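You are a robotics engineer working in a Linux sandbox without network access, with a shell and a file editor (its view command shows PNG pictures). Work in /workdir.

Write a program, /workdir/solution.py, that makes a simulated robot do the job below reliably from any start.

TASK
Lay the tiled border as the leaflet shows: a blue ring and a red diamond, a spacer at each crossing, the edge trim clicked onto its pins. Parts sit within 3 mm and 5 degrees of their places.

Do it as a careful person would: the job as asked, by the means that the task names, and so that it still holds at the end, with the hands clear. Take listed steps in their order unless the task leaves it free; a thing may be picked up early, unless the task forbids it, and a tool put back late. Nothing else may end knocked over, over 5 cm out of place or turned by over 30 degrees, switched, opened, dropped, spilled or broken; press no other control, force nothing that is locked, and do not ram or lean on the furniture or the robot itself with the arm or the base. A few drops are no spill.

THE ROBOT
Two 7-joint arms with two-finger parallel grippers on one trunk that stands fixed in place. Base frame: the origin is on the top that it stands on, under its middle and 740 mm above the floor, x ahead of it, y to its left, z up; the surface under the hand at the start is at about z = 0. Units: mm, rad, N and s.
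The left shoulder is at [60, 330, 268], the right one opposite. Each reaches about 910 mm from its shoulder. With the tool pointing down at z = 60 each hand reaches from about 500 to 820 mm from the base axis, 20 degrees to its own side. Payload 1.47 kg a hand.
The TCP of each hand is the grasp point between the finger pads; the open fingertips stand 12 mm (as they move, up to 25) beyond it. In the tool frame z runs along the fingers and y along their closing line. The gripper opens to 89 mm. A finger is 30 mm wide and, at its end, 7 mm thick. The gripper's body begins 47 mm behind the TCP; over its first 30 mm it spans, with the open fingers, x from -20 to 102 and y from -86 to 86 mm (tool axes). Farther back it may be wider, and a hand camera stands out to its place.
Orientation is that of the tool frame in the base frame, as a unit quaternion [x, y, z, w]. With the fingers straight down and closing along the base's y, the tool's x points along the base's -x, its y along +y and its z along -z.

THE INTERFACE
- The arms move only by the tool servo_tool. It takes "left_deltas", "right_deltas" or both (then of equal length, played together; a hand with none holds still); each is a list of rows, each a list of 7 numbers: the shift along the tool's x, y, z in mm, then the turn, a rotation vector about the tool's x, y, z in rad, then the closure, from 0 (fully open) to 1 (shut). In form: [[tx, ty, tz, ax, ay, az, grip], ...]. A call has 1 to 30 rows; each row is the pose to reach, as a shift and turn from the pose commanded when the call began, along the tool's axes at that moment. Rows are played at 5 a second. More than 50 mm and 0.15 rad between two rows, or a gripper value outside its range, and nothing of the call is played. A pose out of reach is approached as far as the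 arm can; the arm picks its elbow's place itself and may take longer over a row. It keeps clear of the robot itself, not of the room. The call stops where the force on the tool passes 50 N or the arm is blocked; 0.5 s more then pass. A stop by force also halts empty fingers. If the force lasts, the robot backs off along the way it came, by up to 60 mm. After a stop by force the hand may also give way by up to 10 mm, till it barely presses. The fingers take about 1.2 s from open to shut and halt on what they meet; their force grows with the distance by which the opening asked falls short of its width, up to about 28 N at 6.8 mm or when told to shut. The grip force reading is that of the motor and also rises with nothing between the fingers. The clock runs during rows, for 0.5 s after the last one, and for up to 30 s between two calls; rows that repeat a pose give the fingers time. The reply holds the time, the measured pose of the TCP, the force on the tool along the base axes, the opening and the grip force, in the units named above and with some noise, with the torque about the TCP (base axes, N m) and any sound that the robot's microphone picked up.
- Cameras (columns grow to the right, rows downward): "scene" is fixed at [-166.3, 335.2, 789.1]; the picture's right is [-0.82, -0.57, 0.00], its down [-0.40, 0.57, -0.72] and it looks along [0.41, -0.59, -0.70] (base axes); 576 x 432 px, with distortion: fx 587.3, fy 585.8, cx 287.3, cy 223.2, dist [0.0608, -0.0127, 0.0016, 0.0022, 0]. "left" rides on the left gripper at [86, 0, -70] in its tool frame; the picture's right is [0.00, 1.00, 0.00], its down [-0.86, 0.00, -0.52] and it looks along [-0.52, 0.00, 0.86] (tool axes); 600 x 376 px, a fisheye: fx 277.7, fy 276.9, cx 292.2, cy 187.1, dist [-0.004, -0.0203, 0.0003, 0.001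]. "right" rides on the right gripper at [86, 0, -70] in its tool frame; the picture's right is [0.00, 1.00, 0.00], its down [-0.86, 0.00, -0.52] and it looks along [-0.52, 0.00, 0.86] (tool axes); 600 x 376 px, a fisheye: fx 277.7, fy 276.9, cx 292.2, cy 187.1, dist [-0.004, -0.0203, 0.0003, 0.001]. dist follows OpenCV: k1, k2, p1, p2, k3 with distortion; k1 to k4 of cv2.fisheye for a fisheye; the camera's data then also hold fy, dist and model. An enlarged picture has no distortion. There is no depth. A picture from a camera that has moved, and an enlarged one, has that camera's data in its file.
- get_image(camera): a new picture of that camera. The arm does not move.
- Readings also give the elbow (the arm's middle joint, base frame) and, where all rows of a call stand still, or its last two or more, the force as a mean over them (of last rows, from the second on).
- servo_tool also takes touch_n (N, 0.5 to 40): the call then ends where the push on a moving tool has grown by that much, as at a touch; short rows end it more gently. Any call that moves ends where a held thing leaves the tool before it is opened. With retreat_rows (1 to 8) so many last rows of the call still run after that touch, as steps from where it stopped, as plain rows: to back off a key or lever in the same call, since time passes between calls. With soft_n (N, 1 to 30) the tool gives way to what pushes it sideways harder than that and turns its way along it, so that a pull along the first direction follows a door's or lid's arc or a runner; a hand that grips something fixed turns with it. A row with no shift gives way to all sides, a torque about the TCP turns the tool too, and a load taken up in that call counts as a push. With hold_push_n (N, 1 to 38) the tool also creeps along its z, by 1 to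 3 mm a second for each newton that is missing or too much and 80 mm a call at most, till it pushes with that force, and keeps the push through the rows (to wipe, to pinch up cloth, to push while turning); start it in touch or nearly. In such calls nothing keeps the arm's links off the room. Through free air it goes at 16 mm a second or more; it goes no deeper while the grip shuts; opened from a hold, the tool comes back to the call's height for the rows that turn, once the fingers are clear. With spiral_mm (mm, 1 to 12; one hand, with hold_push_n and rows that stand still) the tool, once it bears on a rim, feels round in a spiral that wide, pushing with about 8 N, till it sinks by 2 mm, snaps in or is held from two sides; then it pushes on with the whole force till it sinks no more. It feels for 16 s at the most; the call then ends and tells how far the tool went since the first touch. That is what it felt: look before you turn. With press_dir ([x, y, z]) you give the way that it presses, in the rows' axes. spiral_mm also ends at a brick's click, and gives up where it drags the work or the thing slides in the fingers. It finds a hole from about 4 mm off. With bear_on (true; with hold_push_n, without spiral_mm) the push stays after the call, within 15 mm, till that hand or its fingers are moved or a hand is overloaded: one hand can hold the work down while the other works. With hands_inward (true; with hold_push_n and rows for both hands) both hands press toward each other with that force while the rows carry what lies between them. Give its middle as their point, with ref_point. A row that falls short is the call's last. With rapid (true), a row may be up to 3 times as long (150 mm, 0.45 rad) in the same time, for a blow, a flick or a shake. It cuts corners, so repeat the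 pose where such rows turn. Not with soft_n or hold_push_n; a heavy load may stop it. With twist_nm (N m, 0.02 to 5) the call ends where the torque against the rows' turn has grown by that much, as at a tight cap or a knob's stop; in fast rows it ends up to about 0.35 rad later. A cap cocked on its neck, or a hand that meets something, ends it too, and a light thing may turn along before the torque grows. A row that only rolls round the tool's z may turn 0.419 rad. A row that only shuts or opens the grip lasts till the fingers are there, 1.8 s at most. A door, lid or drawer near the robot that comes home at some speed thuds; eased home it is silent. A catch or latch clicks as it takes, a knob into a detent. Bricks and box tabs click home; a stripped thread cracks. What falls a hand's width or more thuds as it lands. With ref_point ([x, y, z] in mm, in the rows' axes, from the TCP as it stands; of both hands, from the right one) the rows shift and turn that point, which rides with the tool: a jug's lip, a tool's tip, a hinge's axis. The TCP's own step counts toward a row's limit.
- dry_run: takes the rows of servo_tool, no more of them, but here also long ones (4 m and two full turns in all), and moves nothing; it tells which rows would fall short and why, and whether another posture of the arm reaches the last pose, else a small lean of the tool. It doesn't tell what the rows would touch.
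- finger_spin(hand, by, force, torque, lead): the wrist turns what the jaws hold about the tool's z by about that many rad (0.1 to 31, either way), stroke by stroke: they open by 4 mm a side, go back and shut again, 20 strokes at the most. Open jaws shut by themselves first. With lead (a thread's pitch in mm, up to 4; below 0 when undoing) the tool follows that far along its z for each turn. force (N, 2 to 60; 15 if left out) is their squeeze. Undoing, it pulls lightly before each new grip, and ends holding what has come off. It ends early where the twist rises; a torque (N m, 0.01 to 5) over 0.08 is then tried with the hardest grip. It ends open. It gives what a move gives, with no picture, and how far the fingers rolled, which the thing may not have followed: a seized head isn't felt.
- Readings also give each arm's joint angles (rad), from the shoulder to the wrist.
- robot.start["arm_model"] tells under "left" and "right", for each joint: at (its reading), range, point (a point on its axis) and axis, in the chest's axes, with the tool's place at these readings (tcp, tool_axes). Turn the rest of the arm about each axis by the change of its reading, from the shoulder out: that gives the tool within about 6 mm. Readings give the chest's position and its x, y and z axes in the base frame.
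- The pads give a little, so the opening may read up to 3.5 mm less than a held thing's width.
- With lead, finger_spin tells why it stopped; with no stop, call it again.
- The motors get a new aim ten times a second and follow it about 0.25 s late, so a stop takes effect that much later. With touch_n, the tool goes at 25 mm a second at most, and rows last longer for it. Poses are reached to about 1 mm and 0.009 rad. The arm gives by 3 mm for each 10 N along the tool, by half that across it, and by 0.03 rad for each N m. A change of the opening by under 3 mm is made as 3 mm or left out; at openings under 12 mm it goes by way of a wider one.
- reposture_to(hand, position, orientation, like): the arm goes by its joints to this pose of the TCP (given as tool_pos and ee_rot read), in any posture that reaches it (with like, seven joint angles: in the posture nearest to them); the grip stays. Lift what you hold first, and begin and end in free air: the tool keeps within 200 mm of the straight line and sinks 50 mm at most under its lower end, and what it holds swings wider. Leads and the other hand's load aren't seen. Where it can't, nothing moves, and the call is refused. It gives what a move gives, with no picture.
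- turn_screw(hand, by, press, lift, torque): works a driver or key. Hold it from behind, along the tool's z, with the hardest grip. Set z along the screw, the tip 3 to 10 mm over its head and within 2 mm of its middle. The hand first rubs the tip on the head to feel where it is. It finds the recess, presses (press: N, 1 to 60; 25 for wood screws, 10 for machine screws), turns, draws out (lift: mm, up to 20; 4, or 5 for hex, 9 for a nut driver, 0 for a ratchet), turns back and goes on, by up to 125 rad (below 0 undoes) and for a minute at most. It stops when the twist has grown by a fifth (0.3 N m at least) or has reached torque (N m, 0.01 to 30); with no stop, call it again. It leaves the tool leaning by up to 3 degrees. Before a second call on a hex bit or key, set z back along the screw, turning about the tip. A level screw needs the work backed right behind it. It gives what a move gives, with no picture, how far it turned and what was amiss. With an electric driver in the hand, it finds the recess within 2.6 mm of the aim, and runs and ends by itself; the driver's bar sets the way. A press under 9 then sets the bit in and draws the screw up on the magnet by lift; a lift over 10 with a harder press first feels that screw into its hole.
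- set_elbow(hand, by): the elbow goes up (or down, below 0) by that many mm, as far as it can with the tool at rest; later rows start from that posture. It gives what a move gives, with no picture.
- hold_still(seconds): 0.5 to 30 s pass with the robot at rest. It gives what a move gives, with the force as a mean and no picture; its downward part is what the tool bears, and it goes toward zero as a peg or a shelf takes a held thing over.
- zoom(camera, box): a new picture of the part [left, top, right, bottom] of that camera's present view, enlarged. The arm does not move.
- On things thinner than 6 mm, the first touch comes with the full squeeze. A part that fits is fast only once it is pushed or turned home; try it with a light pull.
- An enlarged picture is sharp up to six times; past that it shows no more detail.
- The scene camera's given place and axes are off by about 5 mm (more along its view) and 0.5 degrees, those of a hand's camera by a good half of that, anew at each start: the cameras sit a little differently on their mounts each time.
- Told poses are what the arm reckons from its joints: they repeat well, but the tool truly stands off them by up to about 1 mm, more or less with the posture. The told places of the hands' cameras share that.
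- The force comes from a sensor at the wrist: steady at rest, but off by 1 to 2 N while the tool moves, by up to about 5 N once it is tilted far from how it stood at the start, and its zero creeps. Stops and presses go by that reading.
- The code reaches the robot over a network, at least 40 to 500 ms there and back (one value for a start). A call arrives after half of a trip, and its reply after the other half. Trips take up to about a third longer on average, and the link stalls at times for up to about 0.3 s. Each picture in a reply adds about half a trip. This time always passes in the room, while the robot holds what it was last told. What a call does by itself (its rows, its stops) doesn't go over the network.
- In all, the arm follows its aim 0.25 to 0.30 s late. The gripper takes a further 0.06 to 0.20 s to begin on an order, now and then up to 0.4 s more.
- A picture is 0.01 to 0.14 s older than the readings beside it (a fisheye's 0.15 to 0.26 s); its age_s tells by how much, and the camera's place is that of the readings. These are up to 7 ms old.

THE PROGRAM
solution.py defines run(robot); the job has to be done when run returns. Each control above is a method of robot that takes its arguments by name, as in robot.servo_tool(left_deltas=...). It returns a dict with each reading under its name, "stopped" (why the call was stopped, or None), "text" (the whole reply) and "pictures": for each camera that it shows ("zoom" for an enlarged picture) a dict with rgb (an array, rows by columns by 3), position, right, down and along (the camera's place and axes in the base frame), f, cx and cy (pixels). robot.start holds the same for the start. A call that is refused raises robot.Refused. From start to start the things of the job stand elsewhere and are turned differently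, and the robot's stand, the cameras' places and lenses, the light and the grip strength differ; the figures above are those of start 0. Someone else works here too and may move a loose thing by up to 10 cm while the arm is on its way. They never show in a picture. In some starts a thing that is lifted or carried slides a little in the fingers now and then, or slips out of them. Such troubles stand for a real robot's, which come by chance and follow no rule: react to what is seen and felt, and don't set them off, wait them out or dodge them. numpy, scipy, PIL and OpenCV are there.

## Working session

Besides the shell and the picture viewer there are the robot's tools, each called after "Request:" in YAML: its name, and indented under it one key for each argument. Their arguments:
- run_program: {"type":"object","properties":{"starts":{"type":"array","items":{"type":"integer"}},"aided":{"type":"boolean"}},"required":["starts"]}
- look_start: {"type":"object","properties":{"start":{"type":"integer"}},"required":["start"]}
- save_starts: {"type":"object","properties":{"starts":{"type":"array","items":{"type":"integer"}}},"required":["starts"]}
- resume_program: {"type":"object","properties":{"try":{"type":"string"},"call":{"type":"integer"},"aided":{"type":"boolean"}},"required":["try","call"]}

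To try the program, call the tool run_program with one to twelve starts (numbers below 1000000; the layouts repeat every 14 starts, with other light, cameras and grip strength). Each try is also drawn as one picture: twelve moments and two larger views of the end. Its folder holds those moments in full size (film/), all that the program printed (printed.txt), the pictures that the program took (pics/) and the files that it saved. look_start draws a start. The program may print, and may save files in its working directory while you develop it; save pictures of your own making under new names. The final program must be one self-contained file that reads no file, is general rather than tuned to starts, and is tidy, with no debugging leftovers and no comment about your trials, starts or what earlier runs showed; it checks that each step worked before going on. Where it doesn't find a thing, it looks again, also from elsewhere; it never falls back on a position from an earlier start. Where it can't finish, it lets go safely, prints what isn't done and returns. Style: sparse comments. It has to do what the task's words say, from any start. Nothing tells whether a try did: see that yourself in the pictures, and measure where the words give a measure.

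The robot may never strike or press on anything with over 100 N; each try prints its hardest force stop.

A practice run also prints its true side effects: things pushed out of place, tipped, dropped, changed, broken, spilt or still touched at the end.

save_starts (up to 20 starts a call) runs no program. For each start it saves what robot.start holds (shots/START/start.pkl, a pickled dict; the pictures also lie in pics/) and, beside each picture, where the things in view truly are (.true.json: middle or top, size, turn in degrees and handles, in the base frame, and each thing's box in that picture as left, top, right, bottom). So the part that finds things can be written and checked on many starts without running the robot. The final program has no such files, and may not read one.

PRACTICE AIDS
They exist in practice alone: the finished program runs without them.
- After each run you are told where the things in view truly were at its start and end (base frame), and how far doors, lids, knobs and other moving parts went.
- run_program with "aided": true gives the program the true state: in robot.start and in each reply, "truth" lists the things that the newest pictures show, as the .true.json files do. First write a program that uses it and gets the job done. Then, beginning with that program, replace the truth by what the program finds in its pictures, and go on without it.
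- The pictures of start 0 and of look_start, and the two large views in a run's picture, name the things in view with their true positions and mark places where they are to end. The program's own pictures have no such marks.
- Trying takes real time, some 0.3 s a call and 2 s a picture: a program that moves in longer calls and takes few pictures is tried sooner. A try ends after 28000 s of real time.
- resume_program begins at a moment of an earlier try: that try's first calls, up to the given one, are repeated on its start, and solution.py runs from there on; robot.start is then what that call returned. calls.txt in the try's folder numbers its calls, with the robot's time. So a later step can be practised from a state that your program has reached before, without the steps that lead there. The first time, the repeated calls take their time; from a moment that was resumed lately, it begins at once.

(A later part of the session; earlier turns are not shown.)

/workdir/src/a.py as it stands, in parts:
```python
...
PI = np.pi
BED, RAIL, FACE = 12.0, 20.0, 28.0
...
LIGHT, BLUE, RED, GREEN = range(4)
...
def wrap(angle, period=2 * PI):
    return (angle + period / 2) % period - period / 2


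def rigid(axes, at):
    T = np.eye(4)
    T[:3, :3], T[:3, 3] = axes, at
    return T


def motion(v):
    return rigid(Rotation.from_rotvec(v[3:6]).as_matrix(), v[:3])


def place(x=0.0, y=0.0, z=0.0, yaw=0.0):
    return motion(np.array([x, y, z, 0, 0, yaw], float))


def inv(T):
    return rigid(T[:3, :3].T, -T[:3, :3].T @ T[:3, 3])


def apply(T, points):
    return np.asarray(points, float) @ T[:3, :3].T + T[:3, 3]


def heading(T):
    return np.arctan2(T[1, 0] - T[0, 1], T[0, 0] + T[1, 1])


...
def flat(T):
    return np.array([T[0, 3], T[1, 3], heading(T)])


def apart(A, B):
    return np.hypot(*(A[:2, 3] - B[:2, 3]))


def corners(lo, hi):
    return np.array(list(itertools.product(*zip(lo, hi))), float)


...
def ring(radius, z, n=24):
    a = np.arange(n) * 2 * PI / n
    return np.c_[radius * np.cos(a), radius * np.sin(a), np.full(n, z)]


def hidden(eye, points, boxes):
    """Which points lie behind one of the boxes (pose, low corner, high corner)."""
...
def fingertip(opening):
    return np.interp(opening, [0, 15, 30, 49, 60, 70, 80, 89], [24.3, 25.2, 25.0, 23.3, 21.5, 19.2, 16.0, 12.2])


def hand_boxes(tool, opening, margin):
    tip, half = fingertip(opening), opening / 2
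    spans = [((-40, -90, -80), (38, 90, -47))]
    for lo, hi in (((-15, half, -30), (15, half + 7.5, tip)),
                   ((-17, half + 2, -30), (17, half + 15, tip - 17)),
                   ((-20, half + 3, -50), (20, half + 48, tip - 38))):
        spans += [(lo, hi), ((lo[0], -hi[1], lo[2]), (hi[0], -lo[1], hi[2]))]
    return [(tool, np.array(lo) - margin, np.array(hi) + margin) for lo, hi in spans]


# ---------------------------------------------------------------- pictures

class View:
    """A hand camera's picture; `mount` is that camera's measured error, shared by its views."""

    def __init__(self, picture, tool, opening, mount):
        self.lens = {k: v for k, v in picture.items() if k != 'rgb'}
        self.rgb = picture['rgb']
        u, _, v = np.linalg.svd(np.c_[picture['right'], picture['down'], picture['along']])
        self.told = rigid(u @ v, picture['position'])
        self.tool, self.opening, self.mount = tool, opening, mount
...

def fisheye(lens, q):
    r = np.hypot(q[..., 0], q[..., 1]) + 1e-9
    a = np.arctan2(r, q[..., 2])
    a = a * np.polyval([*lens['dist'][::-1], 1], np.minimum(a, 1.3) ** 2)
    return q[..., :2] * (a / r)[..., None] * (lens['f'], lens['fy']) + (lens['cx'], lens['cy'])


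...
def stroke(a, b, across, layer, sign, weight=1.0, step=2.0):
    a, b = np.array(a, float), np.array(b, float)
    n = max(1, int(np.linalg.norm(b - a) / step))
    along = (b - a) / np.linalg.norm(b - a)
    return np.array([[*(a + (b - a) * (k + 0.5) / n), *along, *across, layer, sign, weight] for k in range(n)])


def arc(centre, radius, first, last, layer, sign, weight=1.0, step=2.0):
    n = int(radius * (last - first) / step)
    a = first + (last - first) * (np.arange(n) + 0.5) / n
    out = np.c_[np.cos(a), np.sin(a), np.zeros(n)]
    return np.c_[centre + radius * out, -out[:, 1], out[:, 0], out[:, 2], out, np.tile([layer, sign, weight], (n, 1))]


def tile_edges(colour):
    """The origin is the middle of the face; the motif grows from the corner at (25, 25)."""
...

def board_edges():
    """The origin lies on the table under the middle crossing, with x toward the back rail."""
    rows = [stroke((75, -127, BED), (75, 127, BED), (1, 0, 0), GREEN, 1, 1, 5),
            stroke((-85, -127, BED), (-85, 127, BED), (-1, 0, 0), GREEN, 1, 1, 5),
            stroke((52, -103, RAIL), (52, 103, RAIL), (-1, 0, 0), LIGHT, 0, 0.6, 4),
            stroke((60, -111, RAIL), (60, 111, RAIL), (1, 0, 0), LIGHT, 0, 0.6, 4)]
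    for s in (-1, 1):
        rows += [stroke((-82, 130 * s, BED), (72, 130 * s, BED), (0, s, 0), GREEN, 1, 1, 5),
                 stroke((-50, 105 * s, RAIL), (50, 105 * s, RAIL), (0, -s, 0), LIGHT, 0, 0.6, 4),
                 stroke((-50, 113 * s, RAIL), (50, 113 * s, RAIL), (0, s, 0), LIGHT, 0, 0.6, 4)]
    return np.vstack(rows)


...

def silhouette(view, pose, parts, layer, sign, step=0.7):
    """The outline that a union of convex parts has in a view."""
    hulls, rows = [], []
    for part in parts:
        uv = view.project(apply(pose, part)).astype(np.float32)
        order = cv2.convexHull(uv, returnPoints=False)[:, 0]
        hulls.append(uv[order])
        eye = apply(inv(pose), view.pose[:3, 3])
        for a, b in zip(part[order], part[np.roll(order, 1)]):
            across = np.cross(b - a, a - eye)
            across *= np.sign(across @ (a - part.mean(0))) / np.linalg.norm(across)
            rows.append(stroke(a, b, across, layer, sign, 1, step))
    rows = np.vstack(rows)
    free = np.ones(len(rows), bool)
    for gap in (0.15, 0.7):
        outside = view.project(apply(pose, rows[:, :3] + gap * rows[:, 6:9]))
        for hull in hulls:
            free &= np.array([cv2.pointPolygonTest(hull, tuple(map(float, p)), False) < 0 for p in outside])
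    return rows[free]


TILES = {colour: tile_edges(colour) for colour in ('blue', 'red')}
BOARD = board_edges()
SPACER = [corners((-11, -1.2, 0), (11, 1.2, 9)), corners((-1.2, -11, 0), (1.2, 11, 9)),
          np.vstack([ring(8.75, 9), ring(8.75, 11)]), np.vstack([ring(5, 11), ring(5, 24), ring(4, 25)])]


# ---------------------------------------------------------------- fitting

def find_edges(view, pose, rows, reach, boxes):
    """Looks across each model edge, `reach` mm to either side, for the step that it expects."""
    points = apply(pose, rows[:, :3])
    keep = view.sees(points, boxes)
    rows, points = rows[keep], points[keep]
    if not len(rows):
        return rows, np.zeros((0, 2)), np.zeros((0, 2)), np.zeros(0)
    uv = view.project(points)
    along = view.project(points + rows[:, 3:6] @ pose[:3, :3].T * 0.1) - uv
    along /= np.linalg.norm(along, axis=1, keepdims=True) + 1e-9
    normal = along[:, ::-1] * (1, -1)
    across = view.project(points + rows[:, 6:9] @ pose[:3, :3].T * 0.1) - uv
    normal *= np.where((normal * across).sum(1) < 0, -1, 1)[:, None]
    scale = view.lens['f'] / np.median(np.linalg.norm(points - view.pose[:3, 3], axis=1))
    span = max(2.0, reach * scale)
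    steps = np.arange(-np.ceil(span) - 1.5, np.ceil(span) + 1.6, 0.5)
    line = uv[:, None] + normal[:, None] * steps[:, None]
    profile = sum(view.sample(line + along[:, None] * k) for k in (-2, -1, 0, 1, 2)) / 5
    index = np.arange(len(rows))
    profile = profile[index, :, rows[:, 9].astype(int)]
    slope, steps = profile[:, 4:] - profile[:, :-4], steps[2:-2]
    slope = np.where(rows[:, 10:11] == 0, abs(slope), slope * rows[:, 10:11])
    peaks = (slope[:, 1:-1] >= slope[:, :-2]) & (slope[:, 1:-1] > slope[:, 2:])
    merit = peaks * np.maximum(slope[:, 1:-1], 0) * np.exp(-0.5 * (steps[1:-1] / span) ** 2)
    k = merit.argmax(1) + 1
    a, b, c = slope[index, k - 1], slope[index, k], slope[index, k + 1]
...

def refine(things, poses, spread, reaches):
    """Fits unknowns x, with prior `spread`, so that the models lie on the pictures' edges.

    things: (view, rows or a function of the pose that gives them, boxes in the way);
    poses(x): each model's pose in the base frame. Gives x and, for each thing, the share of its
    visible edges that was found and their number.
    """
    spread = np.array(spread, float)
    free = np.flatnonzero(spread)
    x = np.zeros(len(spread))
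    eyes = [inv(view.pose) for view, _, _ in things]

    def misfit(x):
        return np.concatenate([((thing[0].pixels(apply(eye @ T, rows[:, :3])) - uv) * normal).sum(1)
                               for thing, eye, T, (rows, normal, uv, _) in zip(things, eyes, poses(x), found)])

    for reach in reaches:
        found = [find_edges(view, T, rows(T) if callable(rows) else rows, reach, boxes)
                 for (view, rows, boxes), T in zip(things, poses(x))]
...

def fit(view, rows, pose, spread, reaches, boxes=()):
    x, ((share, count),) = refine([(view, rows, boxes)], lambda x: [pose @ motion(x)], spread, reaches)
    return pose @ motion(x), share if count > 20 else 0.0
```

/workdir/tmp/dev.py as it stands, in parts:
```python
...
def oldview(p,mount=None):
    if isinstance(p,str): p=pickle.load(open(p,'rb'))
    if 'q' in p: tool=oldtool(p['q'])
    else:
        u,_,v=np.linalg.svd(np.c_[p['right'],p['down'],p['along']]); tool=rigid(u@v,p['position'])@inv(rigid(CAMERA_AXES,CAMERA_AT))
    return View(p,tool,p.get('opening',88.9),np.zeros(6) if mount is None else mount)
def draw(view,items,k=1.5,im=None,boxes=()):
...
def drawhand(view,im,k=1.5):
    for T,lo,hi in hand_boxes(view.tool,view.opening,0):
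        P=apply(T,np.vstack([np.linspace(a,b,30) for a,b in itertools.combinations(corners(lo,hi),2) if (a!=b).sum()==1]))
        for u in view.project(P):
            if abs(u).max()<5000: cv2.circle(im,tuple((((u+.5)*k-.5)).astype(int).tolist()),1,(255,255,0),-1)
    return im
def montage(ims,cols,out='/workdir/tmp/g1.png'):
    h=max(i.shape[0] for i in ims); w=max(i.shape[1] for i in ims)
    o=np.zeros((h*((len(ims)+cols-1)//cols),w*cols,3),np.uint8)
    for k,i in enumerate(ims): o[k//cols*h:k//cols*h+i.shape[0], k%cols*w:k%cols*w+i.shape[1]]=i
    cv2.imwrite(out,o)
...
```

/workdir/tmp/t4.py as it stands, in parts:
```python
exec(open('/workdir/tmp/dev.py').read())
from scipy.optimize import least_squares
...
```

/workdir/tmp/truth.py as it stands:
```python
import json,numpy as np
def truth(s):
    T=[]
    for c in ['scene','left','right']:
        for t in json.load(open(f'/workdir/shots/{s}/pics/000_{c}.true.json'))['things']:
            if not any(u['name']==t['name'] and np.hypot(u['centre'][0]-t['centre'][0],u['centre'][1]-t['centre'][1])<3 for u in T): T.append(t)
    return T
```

View /workdir/tmp/g1.png

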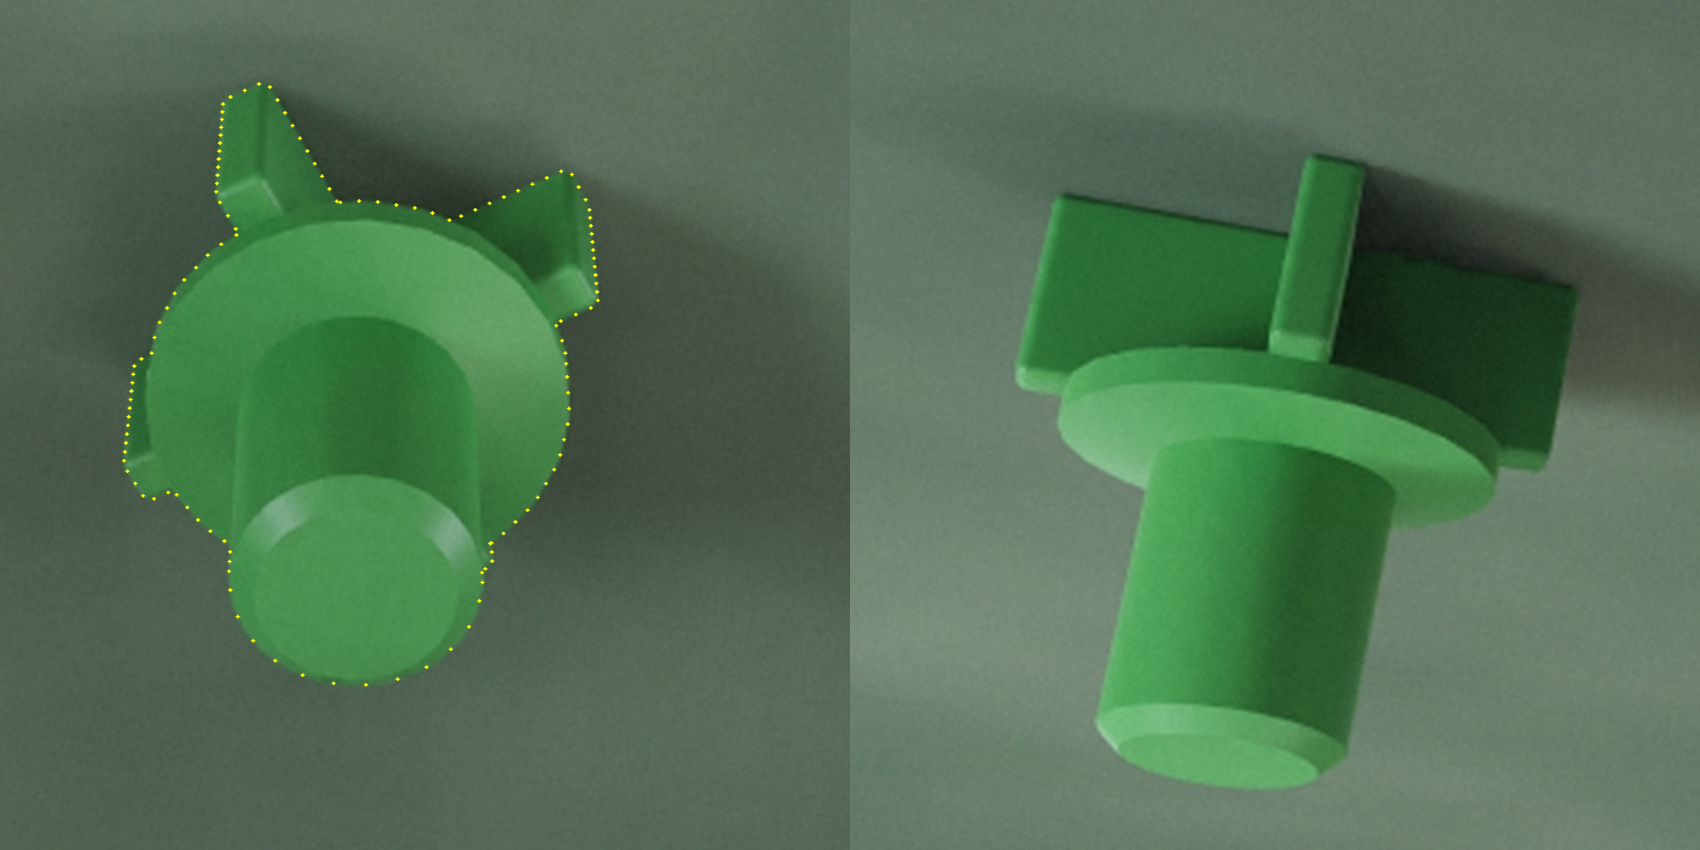

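```bash
cd /workdir; python3 - <<'E'
s=open('src/a.py').read()
a=s.index('class View:'); b=s.index('def fisheye(')
s=s[:a]+'''class Camera:
    """What has been learned of a hand's camera: how it sits, and the table's tint in its eyes."""

    def __init__(self):
        self.mount, self.table, self.margin = np.zeros(6), np.zeros(2), 5.0


class View:
    def __init__(self, picture, hand, opening, camera):
        self.lens = {k: v for k, v in picture.items() if k != 'rgb'}
        self.rgb = picture['rgb']
        u, _, v = np.linalg.svd(np.c_[picture['right'], picture['down'], picture['along']])
        self.told = rigid(u @ v, picture['position'])
        self.hand, self.opening, self.camera = hand, opening, camera
        self.shift = np.eye(4)
        r, g, b = cv2.split(cv2.GaussianBlur(self.rgb.astype(np.float32), (0, 0), 0.7))
        self.layers = cv2.merge([(r + g + b) / 3, b - r, r - g, g - np.maximum(r, b)])
        r, g, b = (np.log(cv2.GaussianBlur(c, (0, 0), 0.7) + 6) for c in (r, g, b))
        self.tints = cv2.merge([g - r, g - b])

    @property
    def pose(self):
        return self.shift @ self.told @ motion(self.camera.mount)

    @property
    def eye(self):
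        return self.pose[:3, 3]

    def pixels(self, q):
        lens = self.lens
        if lens.get('model') == 'fisheye':
            return fisheye(lens, q)
        return q[..., :2] / np.maximum(q[..., 2:], 1.0) * lens['f'] + (lens['cx'], lens['cy'])

    def project(self, points):
        return self.pixels(apply(inv(self.pose), points))

    def sample(self, image, uv):
        grid = uv.reshape(-1, uv.shape[-2], 2).astype(np.float32)
        out = cv2.remap(image, grid, None, cv2.INTER_LINEAR, borderMode=cv2.BORDER_REPLICATE)
        return out.reshape(uv.shape[:-1] + image.shape[2:])

    def sees(self, points, boxes=()):
        q = apply(inv(self.pose), points)
        uv = self.pixels(q)
        rows, cols = self.rgb.shape[:2]
        ok = (uv > 3).all(-1) & (uv < (cols - 4, rows - 4)).all(-1)
        ok &= q[..., 2] > 0.52 * np.linalg.norm(q, axis=-1)
        boxes = hand_boxes(self.shift @ self.hand, self.opening, self.camera.margin) + list(boxes)
        ok[ok] = ~hidden(self.eye, points[ok], boxes)
        return ok

    def colours(self, points):
        """How far each point looks like table, spacer, blue or red paint: 0 to 1."""
        a, b = np.moveaxis(self.sample(self.tints, self.project(points)) - self.camera.table, -1, 0)
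        shares = {'table': (0.1 - np.hypot(a, b)) / 0.05, 'spacer': (np.minimum(a, b) - 0.1) / 0.12,
                  'blue': (a - b - 0.25) / 0.3, 'red': (-a - abs(b) - 0.2) / 0.25}
        return {name: np.clip(share, 0, 1).astype(np.float32) for name, share in shares.items()}


'''+s[b:]
a=s.index('def hand_boxes'); b=s.index('# ---------------------------------------------------------------- pictures')
s=s[:a]+'''def hand_boxes(hand, opening, margin=0.0):
    """A hand's pose is an upright frame at its TCP: z up from the fingers, x away from the camera."""
    tip, half = -fingertip(opening), opening / 2
    spans = [((-38, -90, 47), (40, 90, 80))]
    for lo, hi in (((-15, half, tip), (15, half + 7.5, 30)),
                   ((-16, half + 2, tip + 17), (16, half + 15, 30)),
                   ((-20, half + 3, tip + 40), (20, half + 28, 50)),
                   ((-20, half + 3, tip + 56), (20, half + 44, 50))):
        spans += [(lo, hi), ((lo[0], -hi[1], lo[2]), (hi[0], -lo[1], hi[2]))]
    return [(hand, np.array(lo) - margin, np.array(hi) + margin) for lo, hi in spans]


'''+s[b:]
s=s.replace("view.pose[:3, 3]","view.eye").replace("view.sample(line + along[:, None] * k)","view.sample(view.layers, line + along[:, None] * k)")
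a=s.index('def board_edges'); b=s.index('def silhouette')
s=s[:a]+'''def rim(lo, hi, z, eye, on_table, step):
    """The top edges of a grey block. Where its side faces the eye, they part grey from grey."""
    rows = []
    for k, (end, sign) in itertools.product((0, 1), ((lo, -1), (hi, 1))):
        a, b = np.array([*lo, z]) + (2, 2, 0), np.array([*hi, z]) - (2, 2, 0)
        a[k] = b[k] = end[k]
        green = on_table and (eye[k] - end[k]) * sign < 0.05 * eye[2]
        rows.append(stroke(a, b, np.eye(3)[k] * sign, *((GREEN, 1) if green else (LIGHT, 0)), 1, step))
    return rows


def board_edges(eye):
    """The origin lies on the table under the middle crossing, with x toward the back rail."""
    rows = rim((-85, -130), (75, 130), BED, eye, True, 5)
    rows += [stroke((x, -103, RAIL), (x, 103, RAIL), (1, 0, 0), LIGHT, 0, 0.6, 4) for x in (52.15, 59.85)]
    rows += [stroke((-50, y, RAIL), (50, y, RAIL), (0, 1, 0), LIGHT, 0, 0.6, 4)
             for y in (-112.85, -105.15, 105.15, 112.85)]
    return np.vstack(rows)


def trim_edges(eye, on_table):
    rows = rim((-7, -113), (7, 113), 0, eye, on_table, 3)
    return np.vstack(rows + [arc((0, y, 0), 3, 0, 2 * PI, LIGHT, 1, 1, 1) for y in (-85, 85)])


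'''+s[b:]
a=s.index("TILES = {"); b=s.index('# ---------------------------------------------------------------- fitting')
s=s[:a]+'''TILES = {colour: tile_edges(colour) for colour in ('blue', 'red')}
SPACER = [corners((-10.95, -1.1, -25.45), (10.95, 1.1, -16.55)),
          corners((-1.1, -10.95, -25.45), (1.1, 10.95, -16.55)),
          np.vstack([ring(9, -16.5), ring(9, -15)]), np.vstack([ring(5, -15), ring(5, -1), ring(4, 0)])]


class Part:
    """A loose thing. Its pose is that of the middle of its top."""
    SIZES = {'blue': (50, 50, 16), 'red': (50, 50, 16), 'spacer': (22, 22, 25.5), 'trim': (14, 226, 16)}

    def __init__(self, kind, pose):
        self.kind, self.pose = kind, pose
        x, y, self.height = self.SIZES[kind]
        self.width = 10 if kind == 'spacer' else x
        self.lo, self.hi = np.array([-x / 2, -y / 2, -self.height]), np.array([x / 2, y / 2, 0])

    def box(self, margin=0.0):
        return self.pose, self.lo - margin, self.hi + margin

    def edges(self, view, on_table=False):
        if self.kind == 'spacer':
            return lambda pose: silhouette(view, pose, SPACER, GREEN, -1)
        if self.kind == 'trim':
            return lambda pose: trim_edges(apply(inv(pose), view.eye), on_table)
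        return TILES[self.kind]


'''+s[b:]
a=s.index("def fit(")
s=s[:a]+'''def fit(view, rows, pose, spread, reaches, boxes=(), axes=None):
    """One model's pose in one view; `spread` is along `axes`, or else along the model's own."""
    frame = pose if axes is None else rigid(axes[:3, :3], pose[:3, 3])
    rest = inv(frame) @ pose
    x, ((share, count),) = refine([(view, rows, boxes)], lambda x: [frame @ motion(x) @ rest], spread, reaches)
    return frame @ motion(x) @ rest, share if count > 20 else 0.0
'''
open('src/a.py','w').write(s)
E
cat > src/b.py <<'E'


# ---------------------------------------------------------------- finding things

CELL = 2.0
GRID = np.stack(np.meshgrid(np.arange(0, 720, CELL), np.arange(-800, 340, CELL), indexing='ij'), -1)
FAR = 430.0


def level(z):
    return np.dstack([GRID, np.full(GRID.shape[:2], float(z))])


def chart(view, z, far=FAR):
    """A view's colours on the plane at height z, and where on it the view sees."""
    points = level(z)
    seen = np.linalg.norm(GRID - view.eye[:2], axis=-1) < far
    seen[seen] = view.sees(points[seen])
    return view.colours(points), seen


def footprint(box, margin):
    pose, lo, hi = box
    outline = cv2.convexHull(apply(pose, corners(lo - margin, hi + margin))[:, :2].astype(np.float32))[:, 0]
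    mask = np.zeros(GRID.shape[:2], np.uint8)
    cv2.fillConvexPoly(mask, np.round((outline - GRID[0, 0])[:, ::-1] / CELL).astype(np.int32), 1)
    return mask > 0


def match(evidence, pattern, size, yaws, least, gap):
    """Places (score, x, y, yaw), best first, where evidence (-1 to 1) agrees with pattern(x, y)."""
    rows, cols = np.nonzero(evidence > 0)
    if not len(rows):
        return []
    n = int(size / CELL)
    window = np.s_[max(rows.min() - n, 0):rows.max() + n, max(cols.min() - n, 0):cols.max() + n]
    evidence = evidence[window].astype(np.float32)
    u, v = np.mgrid[-n:n + 1, -n:n + 1] * CELL
    scores = []
    for yaw in yaws:
        kernel = pattern(u * np.cos(yaw) + v * np.sin(yaw), v * np.cos(yaw) - u * np.sin(yaw))
        kernel = sum(side * s / side.sum() / 2 for s in (1, -1) for side in [np.maximum(kernel * s, 0)])
        scores.append(cv2.filter2D(evidence, -1, kernel.astype(np.float32), borderType=cv2.BORDER_CONSTANT))
    best, turn, found = np.max(scores, 0), np.argmax(scores, 0), []
    while best.max() > least and len(found) < 12:
        at = np.unravel_index(best.argmax(), best.shape)
        found.append((best[at], *GRID[window][at], yaws[turn[at]]))
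        best[np.linalg.norm(GRID[window] - GRID[window][at], axis=-1) < gap] = -1
    return found


def bareness(views, z, far=FAR):
    """How surely some view sees the table through each point at height z, and which any sees."""
    bare, known = np.zeros(GRID.shape[:2], np.float32), np.zeros(GRID.shape[:2], bool)
    for view in views:
        colours, seen = chart(view, z, far)
        bare = np.maximum(bare, cv2.blur(colours['table'] * seen, (2, 2)))
        known |= seen
    return bare, known


def learn_tint(camera, views):
    points = level(0)[50:225:4, 120:475:4].reshape(-1, 3)
    tints = np.vstack([view.sample(view.tints, view.project(points))[view.sees(points)] for view in views])
    tint = np.median(tints[tints.sum(1) > np.median(tints.sum(1))], 0)
    for _ in range(5):
        tint = np.median(tints[np.argsort(np.linalg.norm(tints - tint, axis=1))[:len(tints) // 3]], 0)
    camera.table = tint


def find_board(views):
    def pattern(x, y):
        out = np.maximum(abs(x + 5) - 80, abs(y) - 130)
        return ((out < 0) & (out > -40)) * 1.0 - ((out > 0) & (out < 12))

    bare, known = bareness(views, BED)
    for _, x, y, yaw in match((1 - 2 * bare) * known, pattern, 175, np.radians(np.arange(-24, 25, 2)), 0.55, 100):
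        return place(x, y, 0, yaw)
    return None


def calibrate(camera, views, board):
    """Fits the camera's seat and the board's pose to views of the board from several sides."""
    def poses(x):
        seat = motion(x[6:12])
        return [view.pose @ inv(view.told @ seat) @ board @ motion(x[:6] + x[12 + 6 * k:18 + 6 * k])
                for k, view in enumerate(views)]

    things = [(view, board_edges(apply(inv(board), view.eye)), ()) for view in views]
    spread = [5, 5, 0, 0, 0, 0.03] + [3] * 3 + [0.006] * 3 + ([0.4] * 3 + [0.001] * 3) * len(views)
    rims = [(view, rows[rows[:, 2] == BED], boxes) for view, rows, boxes in things]
    x, _ = refine(rims, poses, spread, (9, 6, 4, 3, 2))
    x, found = refine(things, poses, spread, (2, 1.5, 1, 1), x)
    if min(share for share, _ in found) < 0.45:
        return None
    camera.mount, camera.margin = x[6:12], 1.2
    return board @ motion(x[:6])


def paint(colour):
    def pattern(x, y):
        u, v = 25 - x, 25 - y
        band = abs(np.hypot(u, v) - 31.5) < 12.5 if colour == 'blue' else abs(u + v - 36) < 14
        return (np.maximum(abs(x), abs(y)) < 25) * (2.0 * band - 1)
    return pattern


def find_tiles(views, allowed):
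    """Tiles on the table; of several sightings the nearest counts."""
    sightings = []
    for view in views:
        colours, seen = chart(view, 16, 380)
        for colour in TILES:
            evidence = (2 * colours[colour] - 1) * (seen & allowed)
            for _, x, y, yaw in match(evidence, paint(colour), 36, np.arange(36) * PI / 18, 0.6, 35):
                pose, share = fit(view, TILES[colour], place(x, y, 16, yaw), (3, 3, 0, 0, 0, 0.1), (4, 3, 2))
                if share > 0.7:
                    sightings.append((apart(pose, view.pose), Part(colour, pose)))
    tiles = []
    for _, tile in sorted(sightings, key=lambda s: s[0]):
        if all(apart(tile.pose, other.pose) > 35 for other in tiles):
            tiles.append(tile)
    return tiles


def find_spacers(views, allowed):
    votes, voters = np.zeros(GRID.shape[:2]), np.full(GRID.shape[:2], 0.2)
    for view in views:
        colours, seen = chart(view, 10)
        votes, voters = votes + colours['spacer'] * seen, voters + seen
    blobs = ((votes / voters > 0.6) & allowed).astype(np.uint8)
    _, _, stats, middles = cv2.connectedComponentsWithStats(blobs)
    return [Part('spacer', place(*(GRID[0, 0] + middle[::-1] * CELL), 25.5))
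            for middle, area in zip(middles[1:], stats[1:, 4] * CELL ** 2) if 100 < area < 1500]


def find_trim(views, allowed):
    def pattern(x, y):
        out = np.maximum(abs(x) - 7, abs(y) - 113)
        return (out < -1) * 1.0 - ((out > 1) & (out < 12))

    bare, known = bareness(views, 16)
    evidence = (1 - 2 * bare) * (known & allowed)
    for _, x, y, yaw in match(evidence, pattern, 126, np.radians(np.arange(-90, 90, 2)), 0.55, 60):
        trim = Part('trim', place(x, y, 16, yaw))
        near = sorted(views, key=lambda view: apart(view.pose, trim.pose))[:4]
        x, _ = refine([(view, trim.edges(view, True), ()) for view in near],
                      lambda x: [trim.pose @ motion(x)] * len(near), (2, 4, 0, 0, 0, 0.02), (4, 3, 2))
        trim.pose = trim.pose @ motion(x)
        return [trim]
    return []


def table_map(views):
    """Where the table is bare, and how tall what stands behind its bare part may be."""
    square = lambda n: np.ones((n, n), np.uint8)
    bare = cv2.morphologyEx((bareness(views, 0, 650)[0] > 0.5).astype(np.uint8), cv2.MORPH_CLOSE, square(2))
    bare = cv2.morphologyEx(bare, cv2.MORPH_OPEN, square(3))
    _, labels, stats, _ = cv2.connectedComponentsWithStats(bare, connectivity=4)
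    bare = (bare > 0) & (stats[labels, 4] * CELL ** 2 > 4000)
    table = np.zeros(bare.shape, np.uint8)
    cv2.fillConvexPoly(table, cv2.convexHull(np.argwhere(bare)[:, ::-1].astype(np.int32)), 1)
    table = np.maximum.accumulate(cv2.erode(table, square(5)), 0) > 0
    return bare, table


def standing(covered, behind):
    """Heights of what isn't part of the job: wide things behind x are taken as leaflet tents."""
    wide = cv2.morphologyEx((covered & (GRID[..., 0] > behind)).astype(np.uint8), cv2.MORPH_OPEN,
                            np.ones((33, 33), np.uint8))
    wide = cv2.dilate(wide, np.ones((5, 5), np.uint8)) & covered
    depth = np.cumsum(wide, 0) * CELL
    return np.where(wide > 0, np.clip(10 + 2.9 * depth, 10, 280), 60.0 * covered)
E
python3 - <<'E'
s=open('/workdir/src/a.py').read()
s=s.replace("def refine(things, poses, spread, reaches):","def refine(things, poses, spread, reaches, start=0.0):").replace("    x = np.zeros(len(spread))\n","    x = np.zeros(len(spread)) + start\n")
open('/workdir/src/a.py','w').write(s)
s=open('/workdir/tmp/dev.py').read()
s=s.replace("return View(p,tool,p.get('opening',88.9),np.zeros(6) if mount is None else mount)","return View(p,tool@np.diag([-1.,1,-1,1]),p.get('opening',88.9),Camera() if mount is None else mount)").replace("hand_boxes(view.tool,view.opening,0)","hand_boxes(view.shift@view.hand,view.opening,0)")
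open('/workdir/tmp/dev.py','w').write(s)
E
cat > tmp/t5.py <<'E'
exec(open('/workdir/tmp/dev.py').read())
import time
ims=[]
for s in range(14,28):
    t0=time.process_time()
    P=pickle.load(open(glob.glob(f'runs/00[78]_start{s}/views.pkl')[0],'rb')); T=truth(s)
    C={'R':Camera(),'L':Camera()}; V={n:oldview(p,C['R' if n in 'ABCD' else 'L']) for n,p in P.items()}
    st=pickle.load(open(f'shots/{s}/start.pkl','rb'))
    for k,sd in (('R','right'),('L','left')):
        V[k]=oldview(st['pictures'][sd],C[k])
        learn_tint(C[k],[v for v in V.values() if v.camera is C[k]])
    B=find_board([V[n] for n in 'AEGF']); B0=B
    B=calibrate(C['R'],[V[n] for n in 'BDC'],B); B2=calibrate(C['L'],[V[n] for n in 'FG'],B)
    views=list(V.values())
    bare,table=table_map(views)
    bbox=(B,np.array([-85,-130,0.]),np.array([75,130,12.]))
    covered=table&~bare&~footprint(bbox,8)
    tall=standing(covered,B[0,3])
    allowed=(tall<100)&table&~footprint(bbox,2)
    parts=find_tiles(views,allowed)+find_spacers(views,allowed)
    for p in parts: allowed&=~footprint(p.box(),2)
    parts+=find_trim(views,allowed)
    for p in parts: covered&=~footprint(p.box(),8)
    covered=cv2.morphologyEx(covered.astype(np.uint8),cv2.MORPH_OPEN,np.ones((3,3),np.uint8))>0
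    tall=standing(covered,B[0,3])
    errs=[]
    for p in parts:
        nm={'blue':'blue cem','red':'red cem'}.get(p.kind,p.kind)
        t=min([t for t in T if nm in t['name']],key=lambda t:np.hypot(*(p.pose[:2,3]-t['centre'][:2])))
        errs.append(f"{p.kind[0]}{np.hypot(*(p.pose[:2,3]-t['centre'][:2])):.1f}"+(f"/{np.degrees(wrap(heading(p.pose)-np.radians(t['yaw']+90*(p.kind=='trim')))):.0f}" if p.kind!='spacer' else ''))
    print(s,flat(B)*[1,1,57.3],'d0',round(apart(B,B0),1),'dL',None if B2 is None else round(apart(B,B2),1),len(parts),' '.join(errs),round(time.process_time()-t0,1))
    im=cv2.applyColorMap((tall*.9).astype(np.uint8),cv2.COLORMAP_TURBO); im[bare]=(0,70,0); im[~table]=0
    for p in parts: im[footprint(p.box(),0)]={'blue':(255,100,0),'red':(0,0,255),'spacer':(0,255,0),'trim':(255,255,255)}[p.kind]
    ims.append(cv2.resize(im[::-1,::-1],None,fx=.7,fy=.7,interpolation=cv2.INTER_AREA))
montage(ims,4)
E
python3 tmp/t5.py
```

```text
14 [ 305.72 -231.46   -0.06] d0 5.7 dL 1.5 12 r0.6/0 b0.8/-0 r0.9/-0 r1.5/0 b1.7/-0 r1.6/-0 b1.1/-1 b1.3/-0 s1.9 s2.1 s1.3 t1.4/-0 12.0
15 [ 302.59 -227.9     0.4 ] d0 1.4 dL 3.8 12 r1.4/-0 b0.8/0 r0.9/0 r3.2/0 r4.0/0 b2.3/1 b0.6/-1 b4.5/-0 s0.8 s3.6 s1.5 t1.0/-1 11.6
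16 [ 305.21 -231.17    0.28] d0 4.2 dL 2.3 12 b0.6/0 r0.1/0 b1.6/0 r1.7/0 r1.2/0 r1.5/0 b2.0/-0 b0.7/0 s2.4 s1.6 s1.3 t1.3/0 11.1
17 [ 305.01 -229.61    0.1 ] d0 1.9 dL 0.8 12 b0.5/-0 r2.0/-0 b1.9/-0 r0.8/-0 r1.4/-0 r1.3/-0 b0.8/0 b2.7/-0 s2.2 s3.8 s1.5 t2.5/-0 11.2
18 [ 354.21 -278.5    -0.09] d0 1.9 dL 0.6 12 b1.4/0 b2.0/-0 r2.1/-0 b1.3/-1 r1.9/0 r2.0/-1 b1.9/0 r0.6/-0 s1.8 s2.4 s2.1 t2.1/-0 11.2
19 [ 305.04 -229.58    0.08] d0 2.6 dL 0.1 12 r0.9/1 r1.4/-0 b0.6/0 r1.0/-1 b0.8/1 r0.5/-0 b1.3/-1 b0.2/-0 s3.9 s2.0 s1.0 t0.6/-0 11.6
20 [ 305.57 -330.66    0.06] d0 2.5 dL 1.3 12 b0.9/-0 r0.3/-1 r0.9/0 b0.8/0 r0.9/-0 r0.7/-0 b1.0/-0 b1.1/0 s0.9 s1.4 s0.5 t0.9/-0 11.8
21 [ 353.76 -277.94   -0.07] d0 0.2 dL 1.1 12 r2.4/-0 b0.6/-0 r1.6/-0 b2.6/-0 b2.2/0 r2.7/0 b1.2/-1 r0.5/-1 s1.9 s2.3 s1.3 t2.6/-1 11.6
22 [ 356.25 -280.21   -0.05] d0 2.5 dL 1.2 12 b2.1/-0 b0.3/0 r0.3/0 b0.6/0 r1.1/0 r1.0/-0 r1.4/-0 b1.3/0 s1.0 s1.5 s0.7 t1.5/0 11.6
23 [ 303.88 -230.82    0.04] d0 3.5 dL 2.0 12 r0.9/0 r1.4/-0 b0.9/-0 r1.9/1 b0.9/-0 b0.6/-0 r0.8/0 b0.4/-0 s0.9 s0.6 s0.9 t0.2/-0 12.1
24 [ 306.87 -230.34   -0.32] d0 3.5 dL 2.3 12 r0.6/-0 b0.5/-0 r0.8/-0 r0.8/-1 r1.8/-1 b1.1/-1 b1.0/-1 b1.3/0 s0.8 s2.3 s1.7 t2.1/-0 11.6
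25 [ 304.7  -231.16    0.14] d0 7.3 dL 2.1 12 r1.3/-0 b2.0/0 r0.7/0 r1.5/0 r2.6/1 b1.7/0 b1.1/0 b1.2/0 s0.8 s0.7 s1.6 t0.9/-0 11.6
26 [ 305.84 -329.7     0.15] d0 0.3 dL 0.7 12 b2.2/0 r1.3/0 r0.4/0 b0.6/0 r1.1/0 r1.4/-0 b0.8/0 b0.7/-0 s1.6 s1.2 s1.8 t1.3/0 12.0
27 [ 356.11 -280.79    0.11] d0 0.8 dL 1.4 12 b3.1/1 r0.4/-0 b0.5/0 r2.3/-0 b0.4/0 b2.3/0 r1.9/-0 r0.6/-0 s3.0 s2.3 s1.9 t1.9/-0 11.6
```

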